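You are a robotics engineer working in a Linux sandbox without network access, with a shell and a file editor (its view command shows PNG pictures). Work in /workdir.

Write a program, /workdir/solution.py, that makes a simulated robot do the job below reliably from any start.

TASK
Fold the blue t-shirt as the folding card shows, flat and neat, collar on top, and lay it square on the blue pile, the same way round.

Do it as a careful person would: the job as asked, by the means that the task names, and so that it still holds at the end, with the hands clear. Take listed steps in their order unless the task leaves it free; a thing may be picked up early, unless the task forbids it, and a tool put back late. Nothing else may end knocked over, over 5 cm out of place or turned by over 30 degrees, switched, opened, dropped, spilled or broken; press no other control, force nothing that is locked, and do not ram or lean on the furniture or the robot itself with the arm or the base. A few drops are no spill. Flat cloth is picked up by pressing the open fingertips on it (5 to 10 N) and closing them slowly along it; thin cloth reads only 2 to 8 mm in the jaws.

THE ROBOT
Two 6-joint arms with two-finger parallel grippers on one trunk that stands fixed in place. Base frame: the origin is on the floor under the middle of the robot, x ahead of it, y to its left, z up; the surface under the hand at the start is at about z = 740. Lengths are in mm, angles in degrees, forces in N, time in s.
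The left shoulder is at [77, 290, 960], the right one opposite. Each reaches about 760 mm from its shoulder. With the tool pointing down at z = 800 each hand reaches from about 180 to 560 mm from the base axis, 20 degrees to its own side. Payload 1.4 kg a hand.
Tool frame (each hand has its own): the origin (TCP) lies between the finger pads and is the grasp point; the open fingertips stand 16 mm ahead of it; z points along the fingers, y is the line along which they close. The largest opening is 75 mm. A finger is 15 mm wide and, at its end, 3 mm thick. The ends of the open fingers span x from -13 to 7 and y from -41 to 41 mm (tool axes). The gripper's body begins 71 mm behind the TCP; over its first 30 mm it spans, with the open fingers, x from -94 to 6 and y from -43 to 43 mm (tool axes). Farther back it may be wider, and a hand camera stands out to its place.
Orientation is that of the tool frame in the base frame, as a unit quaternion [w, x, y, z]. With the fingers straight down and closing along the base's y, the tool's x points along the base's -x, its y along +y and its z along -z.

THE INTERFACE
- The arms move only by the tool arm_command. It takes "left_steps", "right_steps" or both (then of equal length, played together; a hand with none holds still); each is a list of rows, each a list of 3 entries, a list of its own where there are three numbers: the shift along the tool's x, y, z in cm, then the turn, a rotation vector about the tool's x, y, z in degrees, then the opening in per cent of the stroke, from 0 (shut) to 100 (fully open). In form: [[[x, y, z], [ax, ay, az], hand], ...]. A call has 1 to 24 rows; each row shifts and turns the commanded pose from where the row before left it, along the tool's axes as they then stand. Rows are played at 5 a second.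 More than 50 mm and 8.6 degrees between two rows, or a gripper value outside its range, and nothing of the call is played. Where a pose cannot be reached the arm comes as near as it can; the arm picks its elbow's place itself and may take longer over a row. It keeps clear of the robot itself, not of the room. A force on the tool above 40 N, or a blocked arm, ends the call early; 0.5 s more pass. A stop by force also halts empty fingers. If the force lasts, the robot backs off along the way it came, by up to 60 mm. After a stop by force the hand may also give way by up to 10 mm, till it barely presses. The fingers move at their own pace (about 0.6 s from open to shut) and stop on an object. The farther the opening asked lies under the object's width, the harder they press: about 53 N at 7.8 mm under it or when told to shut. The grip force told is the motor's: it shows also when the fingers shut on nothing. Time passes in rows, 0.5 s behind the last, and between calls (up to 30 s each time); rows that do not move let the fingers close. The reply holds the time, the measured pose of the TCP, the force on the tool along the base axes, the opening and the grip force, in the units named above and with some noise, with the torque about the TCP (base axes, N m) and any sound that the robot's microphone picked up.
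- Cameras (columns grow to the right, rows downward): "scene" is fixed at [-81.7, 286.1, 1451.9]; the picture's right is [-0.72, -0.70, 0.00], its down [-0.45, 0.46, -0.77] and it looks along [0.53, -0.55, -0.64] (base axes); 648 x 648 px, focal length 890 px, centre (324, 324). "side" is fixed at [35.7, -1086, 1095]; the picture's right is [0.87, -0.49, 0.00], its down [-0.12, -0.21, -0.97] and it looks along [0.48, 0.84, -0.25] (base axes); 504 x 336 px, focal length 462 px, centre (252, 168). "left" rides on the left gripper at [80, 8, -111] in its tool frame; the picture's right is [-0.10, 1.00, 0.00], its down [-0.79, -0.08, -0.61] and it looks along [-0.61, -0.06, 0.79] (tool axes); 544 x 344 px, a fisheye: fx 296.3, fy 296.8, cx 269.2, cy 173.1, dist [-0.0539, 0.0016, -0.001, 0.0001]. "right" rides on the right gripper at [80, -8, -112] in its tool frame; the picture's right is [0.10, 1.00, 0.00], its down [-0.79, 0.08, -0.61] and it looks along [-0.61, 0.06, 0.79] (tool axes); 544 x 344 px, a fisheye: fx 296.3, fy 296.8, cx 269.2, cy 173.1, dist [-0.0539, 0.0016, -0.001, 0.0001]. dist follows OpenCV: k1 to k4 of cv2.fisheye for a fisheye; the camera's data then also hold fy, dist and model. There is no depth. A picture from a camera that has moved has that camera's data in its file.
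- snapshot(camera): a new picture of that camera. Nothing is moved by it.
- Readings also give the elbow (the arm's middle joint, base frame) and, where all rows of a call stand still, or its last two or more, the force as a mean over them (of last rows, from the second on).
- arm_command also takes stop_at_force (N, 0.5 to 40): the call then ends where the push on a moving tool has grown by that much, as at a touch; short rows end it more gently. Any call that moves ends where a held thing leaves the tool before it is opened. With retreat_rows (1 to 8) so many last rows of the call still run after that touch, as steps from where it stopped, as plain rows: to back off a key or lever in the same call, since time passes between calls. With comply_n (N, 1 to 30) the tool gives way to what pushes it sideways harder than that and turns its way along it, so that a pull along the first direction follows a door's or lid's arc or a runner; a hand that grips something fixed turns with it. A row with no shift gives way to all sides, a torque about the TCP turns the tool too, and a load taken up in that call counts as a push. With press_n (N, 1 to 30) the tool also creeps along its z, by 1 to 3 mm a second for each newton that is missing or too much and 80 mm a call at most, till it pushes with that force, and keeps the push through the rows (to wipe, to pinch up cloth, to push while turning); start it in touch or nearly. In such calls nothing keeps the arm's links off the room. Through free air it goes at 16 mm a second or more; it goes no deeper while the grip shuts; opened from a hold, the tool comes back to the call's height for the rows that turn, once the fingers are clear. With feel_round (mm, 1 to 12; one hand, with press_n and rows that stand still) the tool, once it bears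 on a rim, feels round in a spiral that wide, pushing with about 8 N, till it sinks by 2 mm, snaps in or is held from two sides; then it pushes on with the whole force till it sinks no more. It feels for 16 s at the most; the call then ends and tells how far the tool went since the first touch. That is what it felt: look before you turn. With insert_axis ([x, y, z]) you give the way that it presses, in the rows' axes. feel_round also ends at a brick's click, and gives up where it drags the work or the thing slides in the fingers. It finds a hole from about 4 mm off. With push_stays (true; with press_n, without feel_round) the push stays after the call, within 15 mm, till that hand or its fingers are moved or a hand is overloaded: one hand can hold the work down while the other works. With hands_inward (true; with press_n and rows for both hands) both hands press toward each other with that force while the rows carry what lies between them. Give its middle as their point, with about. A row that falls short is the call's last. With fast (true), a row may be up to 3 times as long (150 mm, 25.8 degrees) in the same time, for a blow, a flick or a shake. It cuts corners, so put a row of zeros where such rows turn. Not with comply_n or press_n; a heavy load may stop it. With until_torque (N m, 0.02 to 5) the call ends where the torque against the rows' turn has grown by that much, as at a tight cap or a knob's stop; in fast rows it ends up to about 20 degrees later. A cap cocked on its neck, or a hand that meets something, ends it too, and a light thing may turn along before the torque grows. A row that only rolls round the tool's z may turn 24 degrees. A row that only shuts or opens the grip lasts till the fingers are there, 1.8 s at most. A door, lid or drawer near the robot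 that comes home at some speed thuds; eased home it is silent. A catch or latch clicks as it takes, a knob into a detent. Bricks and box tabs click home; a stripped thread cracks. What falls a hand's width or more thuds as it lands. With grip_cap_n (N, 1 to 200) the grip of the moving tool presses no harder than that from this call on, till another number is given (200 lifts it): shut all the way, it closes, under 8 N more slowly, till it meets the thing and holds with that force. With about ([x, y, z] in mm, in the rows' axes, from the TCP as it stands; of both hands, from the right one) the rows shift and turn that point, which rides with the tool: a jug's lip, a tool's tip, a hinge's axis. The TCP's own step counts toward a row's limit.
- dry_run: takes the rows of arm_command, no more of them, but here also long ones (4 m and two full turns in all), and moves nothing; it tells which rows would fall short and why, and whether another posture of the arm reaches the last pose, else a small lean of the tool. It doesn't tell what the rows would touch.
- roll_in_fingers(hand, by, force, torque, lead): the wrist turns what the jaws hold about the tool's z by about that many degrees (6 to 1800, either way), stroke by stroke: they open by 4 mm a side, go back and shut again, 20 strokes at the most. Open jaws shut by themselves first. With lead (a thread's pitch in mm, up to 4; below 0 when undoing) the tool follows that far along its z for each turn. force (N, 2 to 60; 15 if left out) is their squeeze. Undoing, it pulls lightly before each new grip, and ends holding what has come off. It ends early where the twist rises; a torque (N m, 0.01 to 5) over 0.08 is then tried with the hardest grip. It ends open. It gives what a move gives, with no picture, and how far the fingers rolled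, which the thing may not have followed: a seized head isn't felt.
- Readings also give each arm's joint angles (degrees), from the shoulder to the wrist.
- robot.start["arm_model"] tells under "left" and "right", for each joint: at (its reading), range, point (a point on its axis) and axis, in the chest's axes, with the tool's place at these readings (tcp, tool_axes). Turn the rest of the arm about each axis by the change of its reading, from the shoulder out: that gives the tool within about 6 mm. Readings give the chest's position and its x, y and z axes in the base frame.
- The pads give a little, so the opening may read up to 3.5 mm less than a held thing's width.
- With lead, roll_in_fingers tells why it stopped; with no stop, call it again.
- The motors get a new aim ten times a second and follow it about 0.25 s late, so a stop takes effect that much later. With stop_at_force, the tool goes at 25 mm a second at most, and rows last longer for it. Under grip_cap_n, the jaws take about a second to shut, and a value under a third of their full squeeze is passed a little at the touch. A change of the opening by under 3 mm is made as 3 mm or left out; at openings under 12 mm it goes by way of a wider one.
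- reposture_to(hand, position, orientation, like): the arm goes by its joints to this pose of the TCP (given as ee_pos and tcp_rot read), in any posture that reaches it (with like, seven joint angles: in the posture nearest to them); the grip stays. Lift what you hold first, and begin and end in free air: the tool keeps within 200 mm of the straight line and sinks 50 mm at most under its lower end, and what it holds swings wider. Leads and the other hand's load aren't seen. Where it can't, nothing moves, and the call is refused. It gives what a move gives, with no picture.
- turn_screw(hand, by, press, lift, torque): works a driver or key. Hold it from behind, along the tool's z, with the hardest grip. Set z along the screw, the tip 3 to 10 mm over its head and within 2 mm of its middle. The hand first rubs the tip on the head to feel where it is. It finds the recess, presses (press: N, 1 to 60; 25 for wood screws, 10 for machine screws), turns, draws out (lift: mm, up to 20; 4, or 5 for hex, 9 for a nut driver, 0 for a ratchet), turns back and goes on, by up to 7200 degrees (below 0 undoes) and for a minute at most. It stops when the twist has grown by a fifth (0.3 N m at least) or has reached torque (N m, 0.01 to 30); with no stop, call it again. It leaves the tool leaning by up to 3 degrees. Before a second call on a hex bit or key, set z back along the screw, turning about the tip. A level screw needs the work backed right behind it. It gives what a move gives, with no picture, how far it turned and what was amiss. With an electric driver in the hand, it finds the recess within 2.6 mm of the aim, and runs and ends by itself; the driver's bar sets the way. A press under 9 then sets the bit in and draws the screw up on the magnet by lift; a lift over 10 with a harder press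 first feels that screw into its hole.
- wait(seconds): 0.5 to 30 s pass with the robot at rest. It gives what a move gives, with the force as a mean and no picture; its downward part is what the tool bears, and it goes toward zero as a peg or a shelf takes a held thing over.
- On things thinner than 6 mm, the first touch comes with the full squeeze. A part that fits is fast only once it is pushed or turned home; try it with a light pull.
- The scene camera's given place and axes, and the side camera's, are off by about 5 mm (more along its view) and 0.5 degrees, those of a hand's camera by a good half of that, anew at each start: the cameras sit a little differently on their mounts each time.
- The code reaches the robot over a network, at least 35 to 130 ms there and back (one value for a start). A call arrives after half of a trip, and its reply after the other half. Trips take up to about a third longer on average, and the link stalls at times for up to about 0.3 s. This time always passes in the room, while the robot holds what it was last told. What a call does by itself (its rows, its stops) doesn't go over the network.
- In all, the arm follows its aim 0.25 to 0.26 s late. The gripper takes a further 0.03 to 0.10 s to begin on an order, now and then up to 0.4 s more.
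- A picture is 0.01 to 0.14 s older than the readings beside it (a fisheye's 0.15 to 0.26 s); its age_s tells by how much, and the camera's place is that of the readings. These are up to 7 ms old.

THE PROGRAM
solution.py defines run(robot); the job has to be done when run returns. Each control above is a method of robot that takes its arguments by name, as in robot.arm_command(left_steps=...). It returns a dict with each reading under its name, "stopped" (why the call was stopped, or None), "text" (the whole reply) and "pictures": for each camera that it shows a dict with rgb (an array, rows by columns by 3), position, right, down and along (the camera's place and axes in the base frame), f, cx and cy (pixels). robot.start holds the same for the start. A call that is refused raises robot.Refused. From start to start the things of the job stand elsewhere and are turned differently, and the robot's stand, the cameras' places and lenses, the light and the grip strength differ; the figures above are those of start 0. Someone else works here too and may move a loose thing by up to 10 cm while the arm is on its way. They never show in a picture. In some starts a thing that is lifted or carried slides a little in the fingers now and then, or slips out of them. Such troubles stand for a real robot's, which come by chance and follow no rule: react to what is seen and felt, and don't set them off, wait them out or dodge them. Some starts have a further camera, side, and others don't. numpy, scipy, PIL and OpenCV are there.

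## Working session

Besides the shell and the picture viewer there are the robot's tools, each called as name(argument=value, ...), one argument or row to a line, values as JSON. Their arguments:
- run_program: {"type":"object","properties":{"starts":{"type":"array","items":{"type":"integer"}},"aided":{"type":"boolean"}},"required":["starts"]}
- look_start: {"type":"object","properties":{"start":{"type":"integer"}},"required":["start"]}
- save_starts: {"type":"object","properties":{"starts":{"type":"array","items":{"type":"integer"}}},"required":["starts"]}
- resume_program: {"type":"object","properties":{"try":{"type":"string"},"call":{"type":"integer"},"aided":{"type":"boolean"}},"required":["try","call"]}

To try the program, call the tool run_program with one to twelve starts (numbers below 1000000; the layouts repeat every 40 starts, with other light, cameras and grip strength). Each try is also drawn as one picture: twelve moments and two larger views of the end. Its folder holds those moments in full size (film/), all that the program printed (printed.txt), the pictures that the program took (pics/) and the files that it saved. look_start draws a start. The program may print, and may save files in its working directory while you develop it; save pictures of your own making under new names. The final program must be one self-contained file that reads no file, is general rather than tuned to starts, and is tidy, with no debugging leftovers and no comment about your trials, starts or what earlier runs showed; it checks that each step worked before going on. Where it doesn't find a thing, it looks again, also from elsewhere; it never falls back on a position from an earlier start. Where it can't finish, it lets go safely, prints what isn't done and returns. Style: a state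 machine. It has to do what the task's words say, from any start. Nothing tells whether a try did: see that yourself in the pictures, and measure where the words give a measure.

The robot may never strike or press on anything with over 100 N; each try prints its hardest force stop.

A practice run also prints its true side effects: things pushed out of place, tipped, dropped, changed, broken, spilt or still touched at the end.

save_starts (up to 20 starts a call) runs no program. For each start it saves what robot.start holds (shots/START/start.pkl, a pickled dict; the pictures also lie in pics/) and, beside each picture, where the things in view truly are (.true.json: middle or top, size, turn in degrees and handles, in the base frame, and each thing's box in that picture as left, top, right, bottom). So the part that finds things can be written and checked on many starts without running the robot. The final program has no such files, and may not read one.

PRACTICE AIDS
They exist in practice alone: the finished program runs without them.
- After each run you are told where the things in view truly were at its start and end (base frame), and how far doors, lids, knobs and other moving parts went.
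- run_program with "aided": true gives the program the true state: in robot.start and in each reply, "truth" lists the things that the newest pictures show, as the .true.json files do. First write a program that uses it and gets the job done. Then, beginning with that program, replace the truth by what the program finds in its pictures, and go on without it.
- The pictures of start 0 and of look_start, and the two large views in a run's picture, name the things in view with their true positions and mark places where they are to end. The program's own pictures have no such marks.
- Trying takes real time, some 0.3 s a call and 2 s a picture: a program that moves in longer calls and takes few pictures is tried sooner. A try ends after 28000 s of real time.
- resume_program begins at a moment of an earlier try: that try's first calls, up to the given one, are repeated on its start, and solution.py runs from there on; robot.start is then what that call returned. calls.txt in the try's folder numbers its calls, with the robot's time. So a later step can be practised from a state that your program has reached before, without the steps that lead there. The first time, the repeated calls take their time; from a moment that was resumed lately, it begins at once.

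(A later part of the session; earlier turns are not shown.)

```bash
cd /workdir; cat prog/d_job.py
```

```text
# --------------------------------------------------------------------------
# Handling cloth
# --------------------------------------------------------------------------

# A pinch near an edge of the cloth: the inner finger lands depth inside the edge.
# borders are the lines along which the cloth is expected to end there, for a last look.
Grip = namedtuple("Grip", "edge inward depth opening angles borders", defaults=((),))
# How a cloth is pinched: its height loose and pressed, the push, how far the hand
# follows the outer finger (1 leaves the inner one still), and the least good opening.
Stuff = namedtuple("Stuff", "loose pressed force follow thinnest")
ONE_LAYER = Stuff(3, -1, 8.5, 1.0, EMPTY)
TWO_LAYERS = Stuff(10, -1, 10.0, 0.5, 2.4)
ALL_LAYERS = Stuff(25, 1, 10.0, 0.5, 3.0)
TOUCH = 2.0        # the push with which a hand first settles on the cloth
HEEL = 10.0        # a tilted finger touches this far behind the middle of its end
NEAREST = 236.0    # nearer to the trunk than this x, a hand can't pinch a hem


class Hands:
    """Pinching, laying over and pushing cloth on the table."""

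    def __init__(self, arms, eyes):
        self.arms, self.eyes = arms, eyes

    def approach(self, goals, weights=(1, 1, 1)):
        """Bring hands to their goals and a hand without one out of the way."""
        goals = {hand: goals.get(hand) or self.arms.parked(hand) for hand in HANDS}
        for _ in range(3):
            if self.arms.travel(goals, weights):
                return
            self.let_go()
        raise GiveUp("a hand was stopped on its way")

    def let_go(self, hands=HANDS, gap=36.0):
        """Open where the hands are and rise clear."""
        ways = {hand: self.arms.way[hand]._replace(force=NO_FORCE, gap=max(gap, self.arms.way[hand].gap)) for hand in hands}
        self.arms.move({hand: [way, way, way._replace(tip=way.tip + 70 * UP)] for hand, way in ways.items()})

    def edge_shift(self, hand, grip, level):
        """How far off its expected place the hand sees the cloth; None if its edge isn't there."""
        view, depths = self.eyes.view(hand), np.arange(-40.0, 41.0)
        normals, shifts = [], []
        for start, end in grip.borders:
            normal = toward(heading(end - start) + 90)
            normal *= np.sign(normal[:2] @ ((grip.edge + grip.depth * grip.inward)[:2] - start))
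            lines = mix(start, end, shares(24)[:, None])[:, None] + np.outer(depths, normal[:2])
            cloth, shown = (view.sample(mask, lines, level) for mask in (view.cloth, view.shown))
            edges = np.cumsum(shown * 1 - cloth * 2, 1).argmax(1)
            found = [depths[at] + 0.5 for at, blue, seen in zip(edges, cloth, shown)
                     if 6 <= at < len(depths) - 7 and seen[at - 5:at + 7].all()
                     and blue[at + 1:].sum() > 0.8 * seen[at + 1:].sum()]
            if len(found) >= 6:
                normals.append(normal)
                shifts.append(np.median(found))
            elif not shifts:
                return None
        return np.linalg.pinv(normals) @ shifts

    def press(self, ways, force, weights):
        """Bear down on the cloth until each hand reads that force.  Gives the pushes that do it, or None."""
        def bear(pushes, steps, rest):
            goals = {hand: way._replace(force=-pushes[hand] * UP) for hand, way in ways.items()}
            return self.arms.move({hand: [between(self.arms.way[hand], goal, share) for share in shares(steps)]
                                   + [goal] * rest for hand, goal in goals.items()}, weights)

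        descent = max(norm(way.tip - self.arms.way[hand].tip) for hand, way in ways.items())
        if not bear({hand: TOUCH for hand in ways}, int(descent / 5) + 1, 0):
            return None
        pushes = {hand: min(force - self.arms.force(hand)[2], force / 2) + TOUCH / 2 for hand in ways}
        for _ in range(4):
            if not bear(pushes, 2, 2):
                return None
            missing = {hand: force - self.arms.force(hand)[2] for hand in ways}
            pushes = {hand: pushes[hand] + missing[hand] for hand in ways}
            if max(map(abs, missing.values())) < 2.5:
                break
        return pushes

    def pinch(self, grips, stuff, harder=0.0, weights=(4, 3, 8)):
        """Press the open fingertips on the cloth and close them along it.

        Gives how far each edge lay off its expected place, or None (with the hands clear) without a good hold.
        """
        arms, angles, closing = self.arms, {}, {}
        off = {hand: np.zeros(3) for hand in grips}
        for hand, grip in grips.items():
            lowest = grip.edge + grip.inward * grip.depth / 2 - 8 * UP
            angles[hand] = arms.reachable(hand, lowest, grip.angles, weights)[0]
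            closing[hand] = toward(angles[hand][0] + 90) * np.sign(toward(angles[hand][0] + 90) @ grip.inward)

        def way(hand, height, shut=0.0, push=0.0):
            grip = grips[hand]
            depth = grip.depth - 1 - grip.opening / 2 * (1 - shut * stuff.follow)
            height += HEEL * abs(np.sin(np.radians(angles[hand][1])))
            return Way(grip.edge + off[hand] + depth * closing[hand] + height * UP, angles[hand],
                       grip.opening * (1 - shut), -push * UP)

        def hover(hand, height):
            """As wide open as the trunk allows, for a free view."""
            above = way(hand, height)
            room = 2 * (above.tip[0] - NEAREST + 28) / max(abs(closing[hand][0]), 0.1)
            return above._replace(gap=np.clip(room, above.gap, OPEN))

        self.approach({hand: hover(hand, 80) for hand in grips}, weights)
        arms.move({hand: [hover(hand, stuff.loose + 20)] * 2 for hand in grips}, weights)
        arms.settle(grips, (1, 1, 0))
        for hand, grip in grips.items():
            if len(grip.borders):
                off[hand] = self.edge_shift(hand, grip, grip.edge[2] + min(stuff.loose / 2 + 1, 6))
            if off[hand] is None:
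                self.let_go(grips)
                return None
        arms.move({hand: [way(hand, stuff.loose + height) for height in (20, 17, 14)] for hand in grips}, weights)
        pushes = self.press({hand: way(hand, stuff.pressed) for hand in grips}, stuff.force + harder, weights)
        if pushes and arms.move({hand: [way(hand, stuff.pressed, shut, pushes[hand]) for shut in np.r_[0, shares(6), 1]]
                                 for hand in grips}, weights):
            if all(arms.gap(hand) > max(EMPTY, stuff.thinnest - harder) for hand in grips):
                return off
        self.let_go(grips)
        return None

    def lay_over(self, goals, rise, flatten, count, release, weights=(1, 1, 1)):
        """Carry what is pinched in an arch to the goals and let it slide off the fingers there."""
        arms, paths, leaving = self.arms, {}, {}
        for hand, goal in goals.items():
            start = arms.way[hand]
            arms.trim[hand] = np.zeros(3)
            span = (goal.tip - start.tip) * [1, 1, 0]
            paths[hand] = []
            for share in shares(count):
                height = rise * norm(span) / 2 * np.sin(np.pi * share)
                height *= 1 - flatten * max(0, 2 * ease(share) - 1) ** 0.7
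                paths[hand].append(Way(mix(start.tip, goal.tip, ease(share)) + height * UP,
                                       mix(start.angles, goal.angles, share), 0))
            leaving[hand] = [(goal.tip + onward * unit(span) + up * UP, gap) for onward, up, gap in release]
        starts = {hand: arms.way[hand]._replace(force=NO_FORCE) for hand in goals}
        if not (arms.move(paths, weights) and all(arms.gap(hand) > EMPTY for hand in goals)):
            self.put_back(starts)
            return False
        arms.move({hand: [Way(tip, arms.way[hand].angles, gap) for tip, gap in leaving[hand]] for hand in goals},
                  weights)
        return True

    def put_back(self, starts):
        """After a slip: lay what is still held back where it was taken, and let go."""
        if any(self.arms.gap(hand) > EMPTY for hand in starts):
            paths = {}
            for hand, start in starts.items():
                here = self.arms.way[hand]
                paths[hand] = [Way(mix(here.tip, start.tip + 8 * UP, share) + 40 * np.sin(np.pi * share) * UP,
                                   mix(here.angles, start.angles, share), 0) for share in shares(12)]
            self.arms.move(paths)
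        self.let_go(starts)

    def push(self, start, goal, spots, stuff, force, gap, count, tilt=0.0):
        """Press open hands on the cloth and slide it from one frame to another.

        spots holds each hand's u, v and yaw in the moving frame.
        """
        weights = (3, 2, 4)

        def way(hand, frame, height, push=0.0, drag=0.0):
            u, v, yaw = spots[hand]
            onward = unit(goal(u, v) - start(u, v)) * min(1, norm(goal(u, v) - start(u, v)) / 40)
            return Way(frame(u, v, height), (frame.angle + yaw, tilt, 0), gap, drag * onward - push * UP)

        self.approach({hand: way(hand, start, stuff.loose + 70) for hand in spots}, weights)
        frames = [start.towards(goal, (share + ease(share)) / 2) for share in shares(count)] + [goal]
        self.arms.move({hand: [way(hand, start, stuff.loose + 5)] for hand in spots}, weights)
        pushes = self.press({hand: way(hand, start, stuff.pressed) for hand in spots}, force, weights)
        if pushes:
            self.arms.move({hand: [way(hand, frame, stuff.pressed, pushes[hand], 0.6 * force) for frame in frames]
                            for hand in spots}, weights)
        self.let_go(spots)


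# --------------------------------------------------------------------------
# The job
# --------------------------------------------------------------------------

CUFF = (335.0, 252.5)                # where a sleeve is taken, as u, v
CREASE = {1: ((0.0, 69.0), (400.0, 88.0)), -1: ((0.0, 71.0), (400.0, 90.0))}  # the line over which it is laid
HEM_OPENING, HEM_HEIGHT = 36, 33
HEM_DEPTH, HEM_END = 41.0, 414.0     # the hem is taken so far in, and laid at this u
FLAP_RELEASE = ((4, 0, 10), (10, 0, 22), (16, 0, 32), (24, 6, 32), (30, 25, 32), (30, 70, 32))
HEM_RELEASE = ((3, 0, 10), (9, 2, 20), (16, 5, 28), (24, 12, 28), (22, 35, 28), (0, 70, 28))
TURN_FORCE = 8.0
PRINT_TO_NECK, SQUARE = 119.0, 9.0
SQ = dict(gain=1.1, slack=6, at=45, force=5)
LAY = dict(follow=0.5, lean=0, release=((0, 0, 0, 12), (0, 0, 0, 24), (2, 6, 3, 36), (4, 24, 20, 36), (4, 40, 80, 36)),
           inset=24, opening=58, depth=34, tilt=(34, 28), taut=4, far=122, near=-94, arc=0.1, dip=30, low=20,
           end_tilt=(40, 28), top_tilt=(50, 28), count=18)


class Job:
    """The states of the job.  Each is a method that returns the next one, or None at the end."""

    def __init__(self, robot):
        self.arms = Arms(robot)
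        self.eyes = Eyes(robot, self.arms)
        self.hands = Hands(self.arms, self.eyes)
        self.tries = Counter()
        self.left_to_do = ["fold the sides in", "fold the hem up", "lay the shirt on the pile"]
        self.shirt = self.bundle = self.pile = self.top = None
        self.folded, self.widths = (), {}
        self.size = FOLDED_SIZE
        self.free = self.table_edge = self.stray = self.stage = None

    def attempt(self, what, limit):
        """Count an attempt; gives the number of earlier ones."""
        self.tries[what] += 1
        if self.tries[what] > limit:
            raise GiveUp("could not " + what)
        return self.tries[what] - 1

    def done(self, step):
        if step in self.left_to_do:
            self.left_to_do.remove(step)

    # ---- Finding things

    def survey(self):
        """Find the spread shirt, the pile and the free table, and learn the cameras' errors."""
        attempt = self.attempt("find the shirt and the pile", 5)
        near_edge, middle = ((240, 0), (330, 0), (240, -120), (240, 120), (420, 0))[attempt]
        views = self.eyes.overview(near_edge, middle, 230)
        everywhere = np.ones(MAP_CELLS.shape[:2], bool)
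        shirt, score = TopMap(views).search(shirt_outline(), range(-44, 45, 4), everywhere)
        if score < 0.55:
            return self.survey
        shirt = self.calibrate(views, shirt, (45, 28, 14, 7))
        self.shirt = shirt = self.calibrate(views + self.eyes.side_views(shirt(220, 0)), shirt, (24, 12, 6))
        under_shirt = TopMap.covered(shirt.place(shirt_outline()), 12)
        aside = ~TopMap.covered(shirt.place(shirt_outline()), 90)
        raised = TopMap(views, TABLE + PILE_HEIGHT / 2)
        raised.cloth &= ~under_shirt
        pile, score = raised.search(folded_outline(), range(-40, 41, 5), aside & (MAP_CELLS[..., 0] < 620))
        if score < 0.45:
            return self.survey
        self.pile = self.fit_pile(views, pile)
        top = TopMap(views)
        self.table_edge = self.front_edge(top.wood)
        in_front = shirt.local(MAP_CELLS)[..., 0] < 60
        self.free = (top.wood | under_shirt | in_front) & ~TopMap.covered(self.pile.place(folded_outline()), 10)
        return self.draw_near

    def calibrate(self, views, shirt, gates):
        """Learn the joints' and the cameras' errors from the spread shirt.  Gives its frame."""
        x, errors = fit_solid(views, lambda x: shirt_solid(shirt.moved(*x)), (30, 30, 5), UNKNOWN_VIEW, gates, trust=6)
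        self.eyes.learn(views, errors)
        return shirt.moved(*x)

    @staticmethod
    def fit_pile(views, guess):
        x = fit_solid(views, lambda x: pile_solid(guess.moved(*x)), (25, 25, 10))[0]
        return Frame(guess(x[0], x[1]), guess.angle + x[2], TABLE + PILE_HEIGHT)

    @staticmethod
    def front_edge(wood):
        """A frame on the table's front edge, with u pointing onto the table."""
        wood = cv2.morphologyEx(wood.astype(np.uint8), cv2.MORPH_OPEN, np.ones((3, 3))) > 0
        columns = np.nonzero(wood.any(0))[0]
        fronts = MAP_CELLS[wood.argmax(0)[columns], columns]
        best = None, -1
        for angle in np.arange(-25, 25.1, 0.5):
            depth = fronts @ toward(angle)[:2]
            support = np.sum(depth < depth.min() + 7)
            if support > best[1]:
                best = Frame(toward(angle) * (depth.min() + 3), angle), support
        return best[0]

    def inspect_shirt(self):
        """See where the shirt lies and which of its sides are in."""
        attempt = self.attempt("fold the sides in", 14)
        views = self.eyes.overview(self.shirt.origin[0], self.shirt(200, 0)[1] + 40 * (attempt % 3 - 1) * (attempt > 4))
        top = TopMap(views)
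        top.cloth &= ~TopMap.covered(self.pile.place(folded_outline()), 40)
        nearby = norm(MAP_CELLS - self.shirt.origin[:2]) < 140
        angles = self.shirt.angle + np.arange(-18, 19, 3)
        matches = {sides: top.search(shirt_outline(sides), angles, nearby) for sides in ((), (1,), (-1,), (1, -1))}
        self.folded = max(matches, key=lambda sides: matches[sides][1])
< truncated lines 282-308 >
...orm(tips - np.median(tips, 0)).argmin()]

    # ---- Folding

    @staticmethod
    def reach(shirt, u, v):
        """How far the arm that has farther to go must reach for the point u, v of its own side."""
        return max(norm((shirt(u, side * v) - SHOULDER[HAND_ON[side]])[:2]) for side in (1, -1))

    def strain(self, shirt):
        """By how much folding the sleeves would overstretch an arm, with the shirt in this place."""
        return max(self.reach(shirt, CUFF[0], 235) - 565, self.reach(shirt, CUFF[0], -60) - 655)

    def draw_near(self):
        """Slide the spread shirt over the free table, if it lies too far off to be folded well."""
        shirt, outline = self.shirt, shirt_outline()
        if self.strain(shirt) < 18:
            return self.fold_side
        blocked = ~(self.free | TopMap.covered(shirt.place(outline), 35))

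        def cost(goal):
            return max(self.strain(goal), -5) + norm(goal.origin - shirt.origin) / 8 + abs(goal.angle - shirt.angle) / 2

        def fits(goal):
            border = goal.place(outline)
            return (self.table_edge.local(border)[:, 0].min() > 5 and border[:, 0].min() > 170
                    and np.sum(TopMap.covered(border, 35) & blocked) < 12)

        goals = [Frame(shirt.origin + (dx, dy, 0), shirt.angle + angle)
                 for dx in range(-100, 1, 10) for dy in range(-100, 101, 10) for angle in range(-12, 13, 4)]
        goal = next(filter(fits, sorted(goals, key=cost)), shirt)
        if cost(goal) > cost(shirt) - 8:
            return self.fold_side
        self.hands.push(shirt, goal, {hand: (30, 130 * SIDE[hand], -60 * SIDE[hand]) for hand in HANDS},
                        ONE_LAYER, 4.5, 60, 10)
        self.shirt = goal
        return self.inspect_shirt

    def fold_side(self):
        """Take a sleeve by its cuff and lay it over; the side of the shirt follows it."""
        side = 1 if -1 in self.folded else -1
        hand, shirt = HAND_ON[side], self.shirt
        retries = self.attempt("fold the %s sleeve in" % hand, 4)
        grip = Grip(shirt(CUFF[0], side * CUFF[1]), -side * shirt.v, 22 + 3 * retries, 34,
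                    (shirt.angle + 15 * side, 0, 0), [shirt.place(HALF_SHIRT[at:at + 2] * [1, side]) for at in (3, 5)])
        off = self.hands.pinch({hand: grip}, ONE_LAYER, retries / 2, (2, 1, 8))
        if off:
            tip = self.across_crease(self.arms.way[hand].tip - off[hand], side) + off[hand]
            goal = Way(np.r_[tip[:2], TABLE + 10], (shirt.angle - 15 * side, 0, 0), 0)
            self.hands.lay_over({hand: goal}, 0.75, 0.4, 12, FLAP_RELEASE)
        return self.inspect_shirt

    def across_crease(self, point, side):
        start, end = (self.shirt(u, side * v) for u, v in CREASE[side])
        across = np.cross(UP, unit(end - start))
        return point - 2 * across * dot(point - start, across)

    def tuck_in(self):
        """Lay a corner that stayed out over onto the strip."""
        retries = self.attempt("tuck in what sticks out", 4)
        (u, v), shirt = self.stray, self.shirt
        side = int(np.sign(v))
        hand = HAND_ON[side]
        grip = Grip(shirt(np.clip(u, 14, 400), v), -side * shirt.v, 30, 36, (shirt.angle, 0, 0))
        held = self.hands.pinch({hand: grip}, ONE_LAYER._replace(loose=8, follow=0.5), retries / 2, (2, 1, 8))
        if held:
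            goal = Way(self.across_crease(self.arms.way[hand].tip, side) + 10 * UP, grip.angles, 0)
            self.hands.lay_over({hand: goal}, 0.8, 0.0, 9, FLAP_RELEASE)
        return self.inspect_shirt

    def hem_room(self):
        """How much nearer to the trunk the hem could lie and still be pinched."""
        return min(self.shirt(HEM_DEPTH - HEM_OPENING / 2, v)[0] for v in (-70, 70)) - NEAREST

    def make_room(self):
        """Slide the strip away from the trunk, by its far end."""
        self.attempt("make room at the hem", 3)
        goal = self.shirt.moved(18 - self.hem_room(), 0)
        self.hands.push(self.shirt, goal, {hand: (300, 62 * SIDE[hand], -90 * SIDE[hand]) for hand in HANDS},
                        TWO_LAYERS._replace(loose=25), 4.5, 60, 8, 30)
        self.shirt = goal
        return self.inspect_shirt

    def fold_hem(self):
        """Take the hem's corners with both hands and lay them at the collar."""
        retries = self.attempt("fold the hem up", 5)
        shirt, left, right = self.shirt, self.widths[1], self.widths[-1]
        middle, apart = (left - right) / 2, np.clip((left[0] + right[0]) / 2 - 24, 50, 80)
        tilt = 30 + 0.6 * max(66 - apart, 0)
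        grips = {}
        for side in (1, -1):
            width = self.widths[side][0]
            borders = np.array([[(0, 20), (0, width - 8)], [(12, width), (70, width)]]) * [1, side]
            grips[HAND_ON[side]] = Grip(shirt(0, middle[0] + side * apart), shirt.u, HEM_DEPTH, HEM_OPENING,
                                        (shirt.angle - 90 * side, tilt, 0), shirt.place(borders))
        if not self.hands.pinch(grips, TWO_LAYERS, retries * 0.8):
            return self.inspect_shirt
        apart = norm(self.arms.way["left"].tip - self.arms.way["right"].tip) / 2
        pull = min(1.1 * (self.reach(shirt, HEM_END - HEM_DEPTH, apart) - 575), self.hem_room() + 8)
        if pull > 12:
            ways = {hand: self.arms.way[hand]._replace(force=NO_FORCE) for hand in HANDS}
            self.arms.move({hand: [way._replace(tip=way.tip + 12 * UP - pull * share * shirt.u)
                                   for share in np.linspace(0, 1, 7)] for hand, way in ways.items()}, (2, 3, 1))
            shirt = self.shirt = shirt.moved(-pull, 0)
        goals = {HAND_ON[side]: Way(shirt(HEM_END - HEM_DEPTH, middle[1] + side * apart, HEM_HEIGHT),
                                    (shirt.angle - 90 * side, tilt, 15 * side), 0) for side in (1, -1)}
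        if not self.hands.lay_over(goals, 0.75, 0.0, 16, HEM_RELEASE, (2, 3, 1)):
            return self.inspect_shirt
        self.bundle = shirt.moved(SHIRT_LENGTH - FOLDED_SIZE[0] / 2, middle.mean())
        return self.inspect_bundle

    # ---- Turning the bundle round and laying it on the pile

    def inspect_bundle(self):
        """Measure the folded shirt, and see whether it lies ready to be taken by its fold."""
        attempt = self.attempt("turn the folded shirt round", 12)
        views = self.eyes.overview(self.bundle.origin[0] - 150, self.bundle.origin[1] + 30 * (attempt > 5), 190)
        top = TopMap(views, TABLE + 12)
        top.cloth &= ~TopMap.covered(self.pile.place(folded_outline()), 20)
        guess, score = top.search(folded_outline(self.size), self.bundle.angle + np.arange(-40, 41, 4),
                                  norm(MAP_CELLS - self.bundle.origin[:2]) < 140)
        if score < 0.45:
            return self.inspect_bundle
        x = fit_solid(views, lambda x: bundle_solid(guess.moved(*x[:3]), self.size + x[3:]), (20, 20, 10, 20, 15, 15))[0]
        self.bundle, self.size = guess.moved(*x[:3]), self.size + x[3:]
        self.done("fold the hem up")
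        self.stage = self.turning_place()
        if abs(wrap(self.bundle.angle - 180)) < 14 and norm(self.bundle.origin - self.stage) < 45:
            return self.find_pile
        return self.turn_bundle

    def turning_place(self):
        """A place between the arms with room to turn the folded shirt."""
        radius = norm(self.size[:2]) / 2
        places = MAP_CELLS[::2, ::2].reshape(-1, 2)
        places = places[norm(places - (400, -20)) < 200]
        room = np.minimum(signed_distance(self.pile.place(folded_outline()), places) - 30,
                          self.table_edge.local(places)[:, 0] - 10)
        cost = norm(places - (400, -20)) + 5 * np.maximum(radius - room, 0)
        return np.r_[places[cost.argmin()], TABLE]

    def turn_bundle(self):
        """Slide the folded shirt to that place, or turn it there, under a flat-pressed open hand."""
        bundle = self.bundle
        hand = min(HANDS, key=lambda hand: norm(bundle.origin - SHOULDER[hand]))
        far = norm(bundle.origin - self.stage) > 60
        angle = 0 if far else np.clip(wrap(180 - bundle.angle) * 1.05, -100, 100)
        outward = heading(self.stage - SHOULDER[hand])
        self.bundle = Frame(self.stage, bundle.angle + angle)
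        self.hands.push(bundle, self.bundle, {hand: (0, 0, outward - angle / 2 - bundle.angle)},
                        ALL_LAYERS._replace(loose=35, pressed=6), 5 if far else TURN_FORCE, OPEN,
                        max(10, int(abs(angle) / 6)))
        self.bundle = Frame(self.stage, bundle.angle + 0.85 * angle)
        return self.inspect_bundle

    def pile_views(self):
        """The pile as the fixed camera sees it, and from two places above it."""
        hand = HAND_ON[int(np.sign(self.pile.origin[1]))]
        views = [self.eyes.view("scene")]
        for v in (-55 * SIDE[hand], 55 * SIDE[hand]):
            tip = self.pile(-90, v, 185)
            tip[0] = max(tip[0], 240)
            self.hands.approach({hand: Way(tip, (self.pile.angle / 2, 0, 0), OPEN)})
            views.append(self.eyes.view(hand))
        return views

    def find_pile(self):
        """Measure the pile from near by."""
        self.attempt("find the pile", 6)
        views = self.pile_views()
        top = TopMap(views, TABLE + PILE_HEIGHT / 2)
        top.cloth &= ~TopMap.covered(self.bundle.place(folded_outline(self.size)), 20)
        guess, score = top.search(folded_outline(), self.pile.angle + np.arange(-24, 25, 4),
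                                  norm(MAP_CELLS - self.pile.origin[:2]) < 160)
        if score < 0.45:
            return self.find_pile
        expected, self.pile = self.pile, self.fit_pile(views, guess)
        return self.find_pile if norm(self.pile.origin - expected.origin) > 45 else self.lay_on_pile

    def lay_on_pile(self):
        """Lift the folded shirt by the corners of its fold, so that it hangs, and lay it down print up."""
        retries = self.attempt("pick up the folded shirt", 5)
        arms, bundle, pile, length, P = self.arms, self.bundle, self.pile, self.size[0], LAY
        fold, width = -length / 2, self.size[1] / 2
        grips = {}
        for side, tilt in zip((1, -1), P["tilt"]):
            borders = np.array([[(fold, 15), (fold, width - 22)], [(fold + 25, width), (fold + 80, width)]]) * [1, -side]
            grips[HAND_ON[side]] = Grip(bundle(fold, -side * (width - P["inset"])), bundle.u, P["depth"], P["opening"],
                                        (wrap(bundle.angle + 180) - 90 * side, tilt, 0), bundle.place(borders))
        if not self.hands.pinch(grips, ALL_LAYERS._replace(follow=P["follow"]), retries * 0.5):
            return self.inspect_bundle
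        starts = {hand: arms.way[hand]._replace(force=NO_FORCE) for hand in HANDS}
        tips = np.array([arms.felt(hand).tip for hand in HANDS])
        middle = (starts["left"].tip + starts["right"].tip) / 2
        held = Frame(tips.mean(0), heading(bundle(length / 2, 0) - tips.mean(0)))
        ahead = held.local(tips)[0, 0]
        apart = norm(starts["left"].tip - starts["right"].tip) / 2 + P["taut"]
        angle = wrap(held.angle + 180)
        arms.trim = {hand: np.zeros(3) for hand in HANDS}

        def carry(points):
            """points: middle between the hands, way to the collar, heading, the hands' tilts."""
            paths = {HAND_ON[side]: [Way(place + side * (apart * toward(heading + 90) + ahead * unit(along)),
                                         (heading - 90 * side, tilts[k], 0), 0) for place, along, heading, tilts in points]
                     for k, side in enumerate((1, -1))}
            return arms.move(paths, (1.5, 1, 1)) and all(arms.gap(hand) > EMPTY for hand in HANDS)

        lifted = middle + 90 * held.u + 310 * UP
        above = pile(P["far"], 0, length + 22)
        if not (carry([(middle + 90 * (1 - np.cos(s * np.pi / 2)) * held.u + 310 * s * UP, mix(held.u, -UP, s), angle, P["tilt"])
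                       for s in shares(9)])
                and carry([(mix(lifted, above, ease(s)), -UP, mix(angle, pile.angle, ease(s)), mix(P["tilt"], P["top_tilt"], s))
                           for s in shares(16)])):
            self.hands.put_back(starts)
            return self.inspect_bundle
        self.hanging()
        path = []
        for s in np.r_[0, shares(P["count"])]:
            back = mix(s, np.sin(s * np.pi / 2), P["arc"])
            up = mix(1 - s, np.cos(s * np.pi / 2), P["arc"])
            path.append((pile(mix(P["far"], P["near"], back), 0, mix(P["low"], length - 8 - P["dip"], up)),
                         mix(-UP, pile.u, s), pile.angle, mix(P["top_tilt"], P["end_tilt"], s)))
        carry([(pile(P["far"], 0, length), -UP, pile.angle, P["top_tilt"])] + path)
        self.hanging()
        arms.move({hand: [arms.way[hand]._replace(
            tip=arms.way[hand].tip - back * pile.u + out * SIDE[hand] * pile.v + up * UP, gap=gap)
            for back, out, up, gap in P["release"]]
            for hand in HANDS}, (1.5, 1, 1))
        return self.inspect_pile

    def hanging(self):
        pass

    def inspect_pile(self):
        """See by its print whether the shirt lies square on the pile."""
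        self.attempt("lay the shirt square on the pile", 6)
        self.hands.approach({})
        found = [find_print(view, self.pile) for view in self.pile_views()[1:]]
        found = [place for place in found if place is not None]
        if not found:
            return self.inspect_pile
        u, v, angle = np.mean(found, 0)
        self.top = self.pile.moved(u, v, angle)
        collar = self.pile.local(self.top(PRINT_TO_NECK, 0))[1]
        if max(abs(v), abs(collar)) > SQUARE and self.tries["square up"] < 3:
            return self.square_up
        if max(abs(v), abs(collar)) < 20:
            self.done("lay the shirt on the pile")
        return None

    def square_up(self):
        """Slide the upper half of the shirt into line under a lightly pressed open hand."""
        self.attempt("square up", 3)
        top, pile = self.top, self.pile
        u, v = pile.local(top.origin)
        goal = top.towards(pile.moved(u + 4, 0), SQ["gain"])
        slack = unit(goal(SQ["at"], 0) - top(SQ["at"], 0)) * SQ["slack"]
        self.hands.push(top, Frame(goal.origin + slack, goal.angle, goal.origin[2]),
                        {HAND_ON[int(np.sign(pile.origin[1]))]: (SQ["at"], 0, 90 * -np.sign(pile.origin[1]))},
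                        ALL_LAYERS._replace(loose=35, pressed=6), SQ["force"], OPEN, 8)
        return self.inspect_pile


def run(robot):
    job = Job(robot)
    state = job.survey
    try:
        while state:
            state = state()
    except (GiveUp, robot.Refused) as reason:
        print("Stopping:", reason)
        job.hands.let_go()
    job.arms.travel({hand: job.arms.parked(hand) for hand in HANDS})
    print("Not done: " + "; ".join(job.left_to_do) if job.left_to_do else "The shirt is folded and on the pile.")
```

```bash
cd /workdir; sed -n 278,312p prog/d_job.py; cat prog/z_dev.py; cat tools/mk.sh; cat var/v25.py; cat var/v28.py; cat tools/seq.sh; cat tools/t34.py
```

```text
        nearby = norm(MAP_CELLS - self.shirt.origin[:2]) < 140
        angles = self.shirt.angle + np.arange(-18, 19, 3)
        matches = {sides: top.search(shirt_outline(sides), angles, nearby) for sides in ((), (1,), (-1,), (1, -1))}
        self.folded = max(matches, key=lambda sides: matches[sides][1])
        guess, score = matches[self.folded]
        if score < 0.45:
            return self.inspect_shirt
        x = fit_solid(views, lambda x: shirt_solid(guess.moved(*x[:3]), self.folded, 92 + x[3:5], 92 + x[5:7]),
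                      (20, 15, 4, 10, 10, 10, 10), trust=2)[0]
        self.shirt, self.widths = guess.moved(*x[:3]), {1: 92 + x[3:5], -1: 92 + x[5:7]}
        self.stray = self.stray_point(top)
        if self.stray is not None:
            return self.tuck_in
        if len(self.folded) < 2:
            return self.fold_side
        self.done("fold the sides in")
        return self.make_room if self.hem_room() < 0 else self.fold_hem

    def stray_point(self, top):
        """u, v of the cloth that sticks out farthest from a folded side, if any does."""
        cloth = cv2.morphologyEx(top.cloth.astype(np.uint8), cv2.MORPH_OPEN, np.ones((3, 3)))
        patch = cv2.connectedComponents(cloth)[1]
        under_strip = TopMap.covered(self.shirt.place(shirt_outline((1, -1))))
        points = self.shirt.local(MAP_CELLS[patch == np.bincount(patch[under_strip & (cloth > 0)]).argmax()])
        points = points[np.isin(np.sign(points[:, 1]), self.folded) & (abs(points[:, 1]) < 280)
                        & (abs(points[:, 0] - SHIRT_LENGTH / 2) < SHIRT_LENGTH / 2 + 40)]
        out = points[abs(points[:, 1]) > mix(108, 120, points[:, 0] / SHIRT_LENGTH)]
        if len(out) < 6:
            return None
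        tips = out[abs(out[:, 1]) > abs(out[:, 1]).max() - 8]
        return tips[norm(tips - np.median(tips, 0)).argmin()]

    # ---- Folding

    @staticmethod


# ======================= development wrapper =======================
import os, sys, pickle, time, traceback
np.set_printoptions(precision=1, suppress=True, linewidth=220)
LOG=open('log.txt','a') if 'runs' in os.getcwd() else sys.stdout
def log(*a): print(re.sub(r' +',' ',' '.join(str(x) for x in a).replace('. ',' ').replace('.]',']')).replace('[ ','['),file=LOG,flush=True)
START=int(re.findall(r'start(\d+)',os.getcwd())[-1]); SAVE='runs' in os.getcwd()
class Spy:
    def __init__(s,robot): s.robot=robot; s.start=robot.start; s.Refused=robot.Refused; s.n=0; s.tag='first'; s.truth={}; s.see(robot.start); s.t0=time.time(); s.time=0
    def see(s,r):
        for t in r.get('truth') or []:
            if 'neck' in t: s.truth['shirt']=t
            elif 'folded' in t['name']: s.truth[int(round((t['centre'][2]-750)/21))]=t
    def arm_command(s,**k):
        r=s.robot.arm_command(**k); s.n+=1; s.time=r['time_s']; return r
    def snapshot(s,camera,tag=None):
        r=s.robot.snapshot(camera=camera); s.n+=1; s.see(r)
        if SAVE: pickle.dump(dict(r['pictures'][camera],truth=dict(s.truth)),open('p_%s_%s_%03d.pkl'%(tag or s.tag,camera,s.n),'wb'))
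        return r
def cloth_in(F,tag):
    t=SPY.truth.get('shirt')
    if not t: return
    f=lambda p:np.r_[F.local(np.array(p,float)),p[2]-F.origin[2]].round().astype(int).tolist()
    log('  T',tag,'own',[f(p) for p in t['own_corners']],'neck',f(t['neck']),'corners',[f(p)[:2] for p in t['corners']],'top',round(t['top_z']-F.origin[2]))
def true_pile():
    t=SPY.truth.get(2); return t and Frame(t['centre'],t['yaw']+90,802)
_play=Arms.play
def play(s,aims):
    who=[f.name for f in traceback.extract_stack()[:-1] if f.name not in('move','<lambda>','play','<dictcomp>')][-1]; hands=list(aims[0]); ok=_play(s,aims); r=s.reading
    o=' #%d %s t%.0f'%(SPY.n,who,r['time_s'])
    for h in hands:
        w=s.way[h]; f=s.felt(h); o+=' | %s %s A%s e%s r%s F%s g%.1f'%(h[0],w.tip.round(),np.round(w.angles),(f.tip-w.tip).round(),(f.angles-w.angles).round(),np.round(r[h+'_ft_force']),s.gap(h))
    log(o,'' if ok else 'CUT'); return ok
Arms.play=play
_cmd=Spy.arm_command
def cmd(s,**k):
    r=_cmd(s,**k)
    for l in r['text'].split('\n'):
        if 'out of reach' in l or l.startswith('stopped'): log('  !',l[:200])
    return r
Spy.arm_command=cmd
_shift=Hands.edge_shift
def shift(s,hand,*a):
    tag=SPY.tag; SPY.tag='hover'; v=_shift(s,hand,*a); SPY.tag=tag; log('  shift',hand,v); return v
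Hands.edge_shift=shift
_search=TopMap.search
def search(s,*a):
    f,sc=_search(s,*a); log('  search',f.origin[:2],round(f.angle),'%.2f'%sc); return f,sc
TopMap.search=search
def hanging(s):
    s.hang=getattr(s,'hang',0)+1; tag='hang' if s.hang%2 else 'lay'; SPY.snapshot('scene',tag); P=true_pile()
    if P: cloth_in(P,tag); log('  tips',[np.r_[P.local(s.arms.felt(h).tip),s.arms.felt(h).tip[2]-802].round() for h in HANDS])
Job.hanging=hanging
def report(job,name):
    if name=='survey': log('  errors',*job.eyes.error.values(),'edge',job.table_edge and (job.table_edge.origin[:2],job.table_edge.angle),'strain',job.shirt and round(job.strain(job.shirt)))
    if name in('survey','inspect_shirt') and job.shirt: log('  shirt',job.shirt.origin[:2],round(job.shirt.angle,1),job.folded,job.widths,getattr(job,'stray',None)); cloth_in(job.shirt,name)
    if name=='inspect_bundle': log('  bundle',job.bundle.origin[:2],round(job.bundle.angle,1),job.size); cloth_in(job.bundle,name)
    P=true_pile()
    if name in('survey','find_pile') and job.pile: log('  pile',job.pile.origin[:2],round(job.pile.angle,1),'ERR',P and (P.local(job.pile.origin),round(job.pile.angle-P.angle,1)))
    if name=='inspect_pile' and job.top: log('  print',job.pile.local(job.top.origin).round(),round(job.top.angle-job.pile.angle,1),'neck',job.pile.local(job.top(119,0)).round())
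    if name=='inspect_pile' and P: cloth_in(P,'FINAL'); log('  piles',[(SPY.truth[k]['centre'],SPY.truth[k]['yaw']) for k in(2,1,0) if k in SPY.truth])
RESUME=None; STOP=None
def variant(): pass
def run(robot):
    global SPY
    SPY=Spy(robot); job=Job(SPY); name='survey'; variant()
    if RESUME:
        run_,call=RESUME[START]; d=pickle.load(open('/workdir/runs/%s_start%d/s_%03d.pkl'%(run_,START,call),'rb')); SPY.n=call; SPY.truth=d['truth']; name=d['name']
        for o,k in((job,'job'),(job.arms,'arms'),(job.eyes,'eyes')): o.__dict__.update(restore(d[k]))
    try:
        while name:
            if SAVE: pickle.dump(dict(name=name,truth=SPY.truth,job=store(job,'arms','eyes','hands'),arms=store(job.arms,'robot'),eyes=store(job.eyes,'robot','arms')),open('s_%03d.pkl'%SPY.n,'wb'))
            SPY.tag=name; log('==',name,'call',SPY.n,'t%.0f real%.0f'%(SPY.time,time.time()-SPY.t0)); nxt=getattr(job,name)(); report(job,name)
            name=nxt and nxt.__name__
            if STOP and name in STOP.split(): break
    except (GiveUp,robot.Refused) as reason: log('GIVEUP',reason); job.hands.let_go()
    except Exception: log('CRASH',traceback.format_exc())
    job.arms.travel({hand:job.arms.parked(hand) for hand in HANDS}); log('END t%.0f real%.0f'%(SPY.time,time.time()-SPY.t0),job.left_to_do)
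    for c in('scene','side'):
        if c in robot.start['pictures']: SPY.snapshot(c,'end')
def store(o,*skip):
    f=lambda v:('Frame',v.origin,v.angle) if isinstance(v,Frame) else ('Way',tuple(v)) if isinstance(v,Way) else {k:f(x) for k,x in v.items()} if type(v) is dict else v
    return {k:f(v) for k,v in o.__dict__.items() if k not in skip}
def restore(v):
    if type(v) is dict: return {k:restore(x) for k,x in v.items()}
    if type(v) is tuple and len(v) and isinstance(v[0],str): return Frame(v[1],v[2],v[1][2]) if v[0]=='Frame' else Way(*v[1]) if v[0]=='Way' else v
    return v
_hang=Job.hanging
def hanging(s):
    _hang(s)
    for h in HANDS: SPY.snapshot(h,'hang' if s.hang%2 else 'lay')
Job.hanging=hanging
_pinch=Hands.pinch
def pinch(s,grips,stuff,*a):
    _let=s.let_go
    def shots():
        if len(grips)>1:
            for h in grips: SPY.snapshot(h,'held')
    s.let_go=lambda *a:(shots(),_let(*a))
    try: r=_pinch(s,grips,stuff,*a)
    finally: del s.let_go
    if r: shots()
    return r
Hands.pinch=pinch
#!/bin/bash
# mk.sh [variant file]: dev build;  mk.sh final: the plain program
cd /workdir; if [ "$1" = final ]; then cat prog/[a-d]_*.py > solution.py; else cat prog/[a-d]_*.py prog/z_dev.py $1 > solution.py; fi; python3 -m py_compile solution.py
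PLAN={0:(0,0),3:(0,1),7:(1,0),17:(1,1),23:(0,0),24:(1,0),25:(0,1),28:(1,1),29:(1,0),34:(0,1),38:(0,0),4:(1,1)}
def variant():
    global HEM_OPENING,HEM_DEPTH,HEM_HEIGHT,TWO_LAYERS
    a,b=PLAN[START]; log('VARIANT',a,b)
    if a==1: HEM_OPENING,HEM_DEPTH,HEM_HEIGHT=44,36.,30; TWO_LAYERS=Stuff(10,-1,10.,1.,2.0)
    if b==1: LAY.update(depth=40,follow=0.9,opening=62,near=-92); SQ.update(force=7)
STOP='fold_hem make_room tuck_in'
SETS={1:'slope',2:'rise',3:'bow+',4:'low',5:'bow-',6:'flat'}
def variant():
    global CREASE,CUFF
    k=SETS[START//40]; log('VARIANT',k); rise,flat,bow=.75,.4,0
    if k=='slope': CREASE={1:((0,45),(400,92)),-1:((0,50),(400,94))}
    if k=='rise': rise=1.1
    if k=='bow+': bow=40
    if k=='bow-': bow=-35
    if k=='low': CREASE={1:((0,92),(400,86)),-1:((0,92),(400,88))}
    if k=='flat': rise=.5
    _lay=Hands.lay_over; _move=Arms.move
    def lay(s,goals,r,f,count,rel,*a):
        def move(a_,paths,*w):
            Arms.move=_move
            return _move(a_,{h:[x._replace(tip=x.tip+bow*np.sin(np.pi*ease(sh))*JOB.shirt.u) for x,sh in zip(p,shares(len(p)))] for h,p in paths.items()},*w)
        Arms.move=move; return _lay(s,goals,rise,flat,count,rel,*a)
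    Hands.lay_over=lay
_init=Job.__init__
def init(s,r):
    global JOB
    _init(s,r); JOB=s
Job.__init__=init
#!/bin/bash
# seq.sh run : the states of each try
cd /workdir; for d in $(ls -d runs/$1_start* | sort -t t -k3 -n); do s=${d##*start}; echo "$s $(grep VARIANT $d/log.txt | cut -c9-): $(grep '^==' $d/log.txt | awk '{print $2}' | grep -v -E 'inspect_(shirt|bundle)|survey|draw_near|find_pile' | sed 's/fold_//;s/_bundle//;s/_on_pile//;s/inspect_pile/ip/' | uniq -c | awk '{printf "%s%s ",$2,($1>1?"x"$1:"")}') $(grep -E 'GIVEUP|CRASH' $d/log.txt) [$(grep -c '^ !' $d/log.txt)!] $(grep 'T FINAL' $d/log.txt | tail -1 | cut -c10- | sed 's/own.*neck/neck/;s/, / /g')"; done
import sys; sys.path.insert(0,'/workdir/tools'); from dv import *
class A(Arms):
    def __init__(s): s.offsets={h:np.zeros(6) for h in HANDS}
a=A(); out=[]
for s in range(40):
    t=truth(s)[1][0]; P=Frame(t['centre'],t['yaw']+90,802); best=None
    for far in range(125,-40,-5):
        ang,tr=a.reachable('left',P(far,62,185),(P.angle-90,50,0),(1.5,1,1))
        if tr<=1: best=far; break
    ang2,tr2=a.reachable('left',P(-94,62,20),(P.angle-90,40,0),(1.5,1,1))
    if best<120 or tr2>0: print(s,t['centre'][:2],round(P.angle),'far',best,ang.round(),'end',ang2.round(),round(tr2))
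```

```bash
cd /workdir; python3 tools/t34.py; cat tools/dv.py; cat tools/top.py | head -40
```

```text
1 [428.0, -342.0] -4 far 125 [-65.  91.  30.] end [-94.  42.   3.] 0
3 [378.0, -363.0] -19 far 110 [-59. 100.   8.] end [-109.   44.    4.] 0
6 [351.0, -439.0] 0 far 90 [-66.  98.   4.] end [-90.  56.   8.] -1
9 [341.0, -473.0] 3 far 45 [-68. 100.   4.] end [-87.  68.   8.] -2
13 [400.0, -386.0] -17 far 75 [-60. 100.   8.] end [-104.   47.    8.] 0
16 [401.0, -421.0] -4 far 60 [-63.  98.   4.] end [-93.  56.   7.] 0
20 [379.0, -488.0] -12 far -35 [-70. 100.   6.] end [-92.  72.  16.] 0
21 [440.0, -420.0] 14 far 80 [-57. 100.   4.] end [-78.  65.  14.] 0
22 [364.0, -456.0] -19 far 10 [-73.  98.  12.] end [-104.   59.   14.] -1
39 [367.0, -445.0] -2 far 60 [-64. 100.   2.] end [-90.  59.   8.] -1
# helpers to rebuild Views from a dev run
import sys,time; sys.path.insert(0,'/workdir/tools'); from common import *
exec(''.join(open(f'/workdir/prog/{n}.py').read() for n in('a_base','b_arms','c_eyes','d_job')))
_z=open('/workdir/prog/z_dev.py').read(); exec(_z[_z.index('def restore'):])
def states(run,s): return [(int(f[-7:-4]),pickle.load(open(f,'rb'))) for f in sorted(glob.glob(f'/workdir/runs/{run}_start{s}/s_*.pkl'))]
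def pics(run,s,a=0,b=999): return [(int(f[-7:-4]),f.split('_')[-2],f) for f in sorted(glob.glob(f'/workdir/runs/{run}_start{s}/p_*.pkl'),key=lambda f:f[-7:]) if a<int(f[-7:-4])<=b]
def levers(h,tcp,R):
    J=Posture(h,tcp+R@FINGERTIP,hand_angles(R),np.zeros(6)).jacobian(); return np.vstack([R.T@J[3:],R.T@np.radians(J[:3])])
def mkview(f,cam,error):
    p=pickle.load(open(f,'rb'))
    if cam in HANDS:
        sg=SIDE[cam]; M=np.array([[-.10*sg,1,0],[-.79,-.08*sg,-.61],[-.61,-.06*sg,.79]]); R=Rotation.from_matrix(np.array([p['right'],p['down'],p['along']]).T@M).as_matrix(); piv=p['position']-R@np.array([80,8*sg,-111.5]),R
    else: piv=np.array(p['position']),np.eye(3)
    fg=FINGER_HULL+(0,75/2,0); v=View(cam,p,*piv,levers(cam,*piv) if cam in HANDS else np.zeros((6,0)),(fg,fg*[1,-1,1]) if cam in HANDS else ()); v.correct(error[cam]); return v
COL={'left':(0,0,255),'right':(0,200,0),'scene':(255,0,255)}
def plan(views,F,level,polys=(),R=(-40,490,-280,280),k=1.):
    im=np.full((int((R[1]-R[0])*k),int((R[3]-R[2])*k),3),255,np.uint8); px=lambda q:np.c_[(R[3]-q[:,1])*k,(R[1]-q[:,0])*k].round().astype(np.int32)
    for p in polys: cv2.polylines(im,[px(F.local(p))],1,(170,170,170))
    for v in views:
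        for x,y in px(F.local(v.on_level(v.rim,level))):
            if 0<=y<im.shape[0] and 0<=x<im.shape[1]: im[y,x]=COL[v.camera]
    t=views[0].lens['truth'].get('shirt')
    if t:
        for p in px(F.local(np.array(t['corners']+[t['neck']]))): cv2.drawMarker(im,tuple(map(int,p)),(0,0,0),cv2.MARKER_CROSS,7)
    return im
def shot(v,H):
    im=v.lens['rgb'][:,:,::-1]; im=im[::-1,::-1] if v.camera in HANDS else im
    return cv2.resize(np.ascontiguousarray(im),(im.shape[1]*H//im.shape[0],H),interpolation=cv2.INTER_AREA)
def grid(rows,out):
    rows=[np.hstack([np.pad(i,((0,max(j.shape[0] for j in r)-i.shape[0]),(0,0),(0,0))) for i in r]) for r in rows]; w=max(r.shape[1] for r in rows)
    cv2.imwrite(out,np.vstack([np.pad(r,((0,0),(0,w-r.shape[1]),(0,0))) for r in rows]))
def overlay(v,pts,H=344,gain=True):
    im=v.lens['rgb'][:,:,::-1].astype(np.float32); im=np.ascontiguousarray(np.clip(im*(min(2.5,200/np.percentile(im.max(2),85)) if gain else 1),0,255).astype(np.uint8))
    c=dict(v.lens,position=v.origin,right=v.axes[0],down=v.axes[1],along=v.axes[2])
    for u in proj(c,pts):
        if abs(u).max()<2000: cv2.circle(im,tuple(int(round(x)) for x in u),1,(0,255,255),-1)
    if len(v.rim):
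        for u in proj(c,v.origin+v.rim@v.axes*100).round().astype(int):
            if 0<=u[1]<im.shape[0] and 0<=u[0]<im.shape[1]: im[u[1],u[0]]=(0,0,255)
    im=im[::-1,::-1] if v.camera in HANDS else im
    return cv2.resize(np.ascontiguousarray(im),(im.shape[1]*H//im.shape[0],H),interpolation=cv2.INTER_AREA)
def dense(poly,z,step=10):
    return np.array([np.r_[mix(a,b,s),z] for a,b in zip(poly,np.roll(poly,-1,0)) for s in shares(int(norm(b-a)/step)+1)])
# top.py out run:start[:k] ... : rectified views of the laid shirt (right half from the 2nd hand view, left half from the first)
import sys; sys.path.insert(0,'/workdir/tools'); from dv import *
ims=[]; K=float(os.environ.get('K',1.0)); N=int(os.environ.get('N',4))
for a in sys.argv[2:]:
    run,s,k=(a.split(':')+['-1'])[:3]; st=states(run,s); idx=[i for i,x in enumerate(st) if x[1]['name']=='inspect_pile']
    if not idx or int(k)>=len(idx): continue
    i=idx[int(k)]; n,d=st[i]; J=restore(d['job']); err=restore(d['eyes'])['error']; P=J['pile']
    vs=[mkview(f,c,err) for _,c,f in pics(run,s,n,st[i+1][0] if i+1<len(st) else 999) if 'inspect_pile' in f and c in HANDS][:2]
    uu,vv=np.meshgrid(np.arange(150,-150,-1/K),np.arange(140,-140,-1/K),indexing='ij'); cells=P.place(np.dstack([uu,vv])); acc=[]
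    for v in vs:
        px=v.pixels(np.dstack([cells,np.full(uu.shape,P.origin[2]+15)])); im=cv2.remap(v.lens['rgb'][:,:,::-1].copy(),px[...,0],px[...,1],cv2.INTER_CUBIC).astype(np.float32)
        acc.append((np.clip(im*min(2.5,205/np.percentile(im.max(2),85)),0,255),v.sample(v.shown,cells,P.origin[2]+15),P.local(v.origin)[1]))
    acc.sort(key=lambda t:-t[2]); useL=np.where(acc[0][1]&acc[1][1],vv>0,acc[0][1]); im=np.ascontiguousarray(np.where(useL[...,None],acc[0][0],acc[1][0]).astype(np.uint8))
    px=lambda q:np.c_[(140-q[:,1])*K,(150-q[:,0])*K].round().astype(np.int32)
    T=vs[-1].lens['truth']; B=Frame(T[2]['centre'],T[2]['yaw']+90) if 2 in T else P
    cv2.polylines(im,[px(P.local(B.place(np.array([(-114.5,-94.5),(114.5,-94.5),(114.5,94.5),(-114.5,94.5)]))))],1,(0,255,255))
    if 'shirt' in T:
        for p in px(P.local(np.array(T['shirt']['corners']+[T['shirt']['neck']]))): cv2.drawMarker(im,tuple(map(int,p)),(0,0,255),cv2.MARKER_CROSS,7)
    cv2.putText(im,a,(3,13),0,.45,(0,0,0),1); ims.append(im)
grid([ims[i:i+N] for i in range(0,len(ims),N)],sys.argv[1])
```

```bash
cd /workdir; cat tools/pv.py; python3 tools/pv.py v/h1.png 300 025 "0 17 29" hang
```

```text
# pv.py out H run 'starts' tag[:k] ... : one row per tag; hand pictures are turned upright and cropped; scene pictures cropped round the pile (or CTR)
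import sys; sys.path.insert(0,'/workdir/tools'); from common import *
out,H,run=sys.argv[1],int(sys.argv[2]),sys.argv[3]; rows=[]; crop=[float(x) for x in os.environ.get('CROP','.15,.85,.2,1').split(',')]
for group in sys.argv[4].split('/'):
  for tag in sys.argv[5:]:
    ims=[]; t,k=(tag.split(':')+['-1'])[:2]
    for s in group.split():
        fs=sorted(glob.glob(f'/workdir/runs/{run}_start{s}/p_{t}*.pkl'),key=lambda f:f[-7:]); W=int(H*544*(crop[1]-crop[0])/344/(crop[3]-crop[2]))
        if not -len(fs)<=int(k)<len(fs): ims.append(np.zeros((H,W,3),np.uint8)); continue
        c=pickle.load(open(fs[int(k)],'rb')); im=c['rgb'][:,:,::-1]; c={k:np.array(v) if isinstance(v,(list,tuple)) else v for k,v in c.items()}
        if c.get('model')=='fisheye': im=im[::-1,::-1]; h,w=im.shape[:2]; im=im[int(crop[2]*h):int(crop[3]*h),int(crop[0]*w):int(crop[1]*w)]
        else:
            ctr=np.array(truth(int(s)%40)[1][0]['centre'])+[0,0,float(os.environ.get('DZ',70))]; u=proj(c,ctr); r=c['f']*float(os.environ.get('RAD',170))/np.linalg.norm(ctr-c['position'])
            im=cv2.getRectSubPix(np.ascontiguousarray(im),(int(2*r*W/H),int(2*r)),(float(u[0]),float(u[1])))
        im=cv2.resize(im,(W,H),interpolation=cv2.INTER_AREA if im.shape[0]>H else cv2.INTER_CUBIC).astype(np.float32); im=np.clip(im*min(2,215/np.percentile(im[...,0:3].max(2),85)),0,255).astype(np.uint8)
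        cv2.putText(im,f'{s} {tag}',(3,13),0,.45,(0,255,255),1); ims.append(im)
    rows.append(np.hstack(ims))
w=max(r.shape[1] for r in rows); cv2.imwrite(out,np.vstack([np.pad(r,((0,0),(0,w-r.shape[1]),(0,0))) for r in rows]))
```

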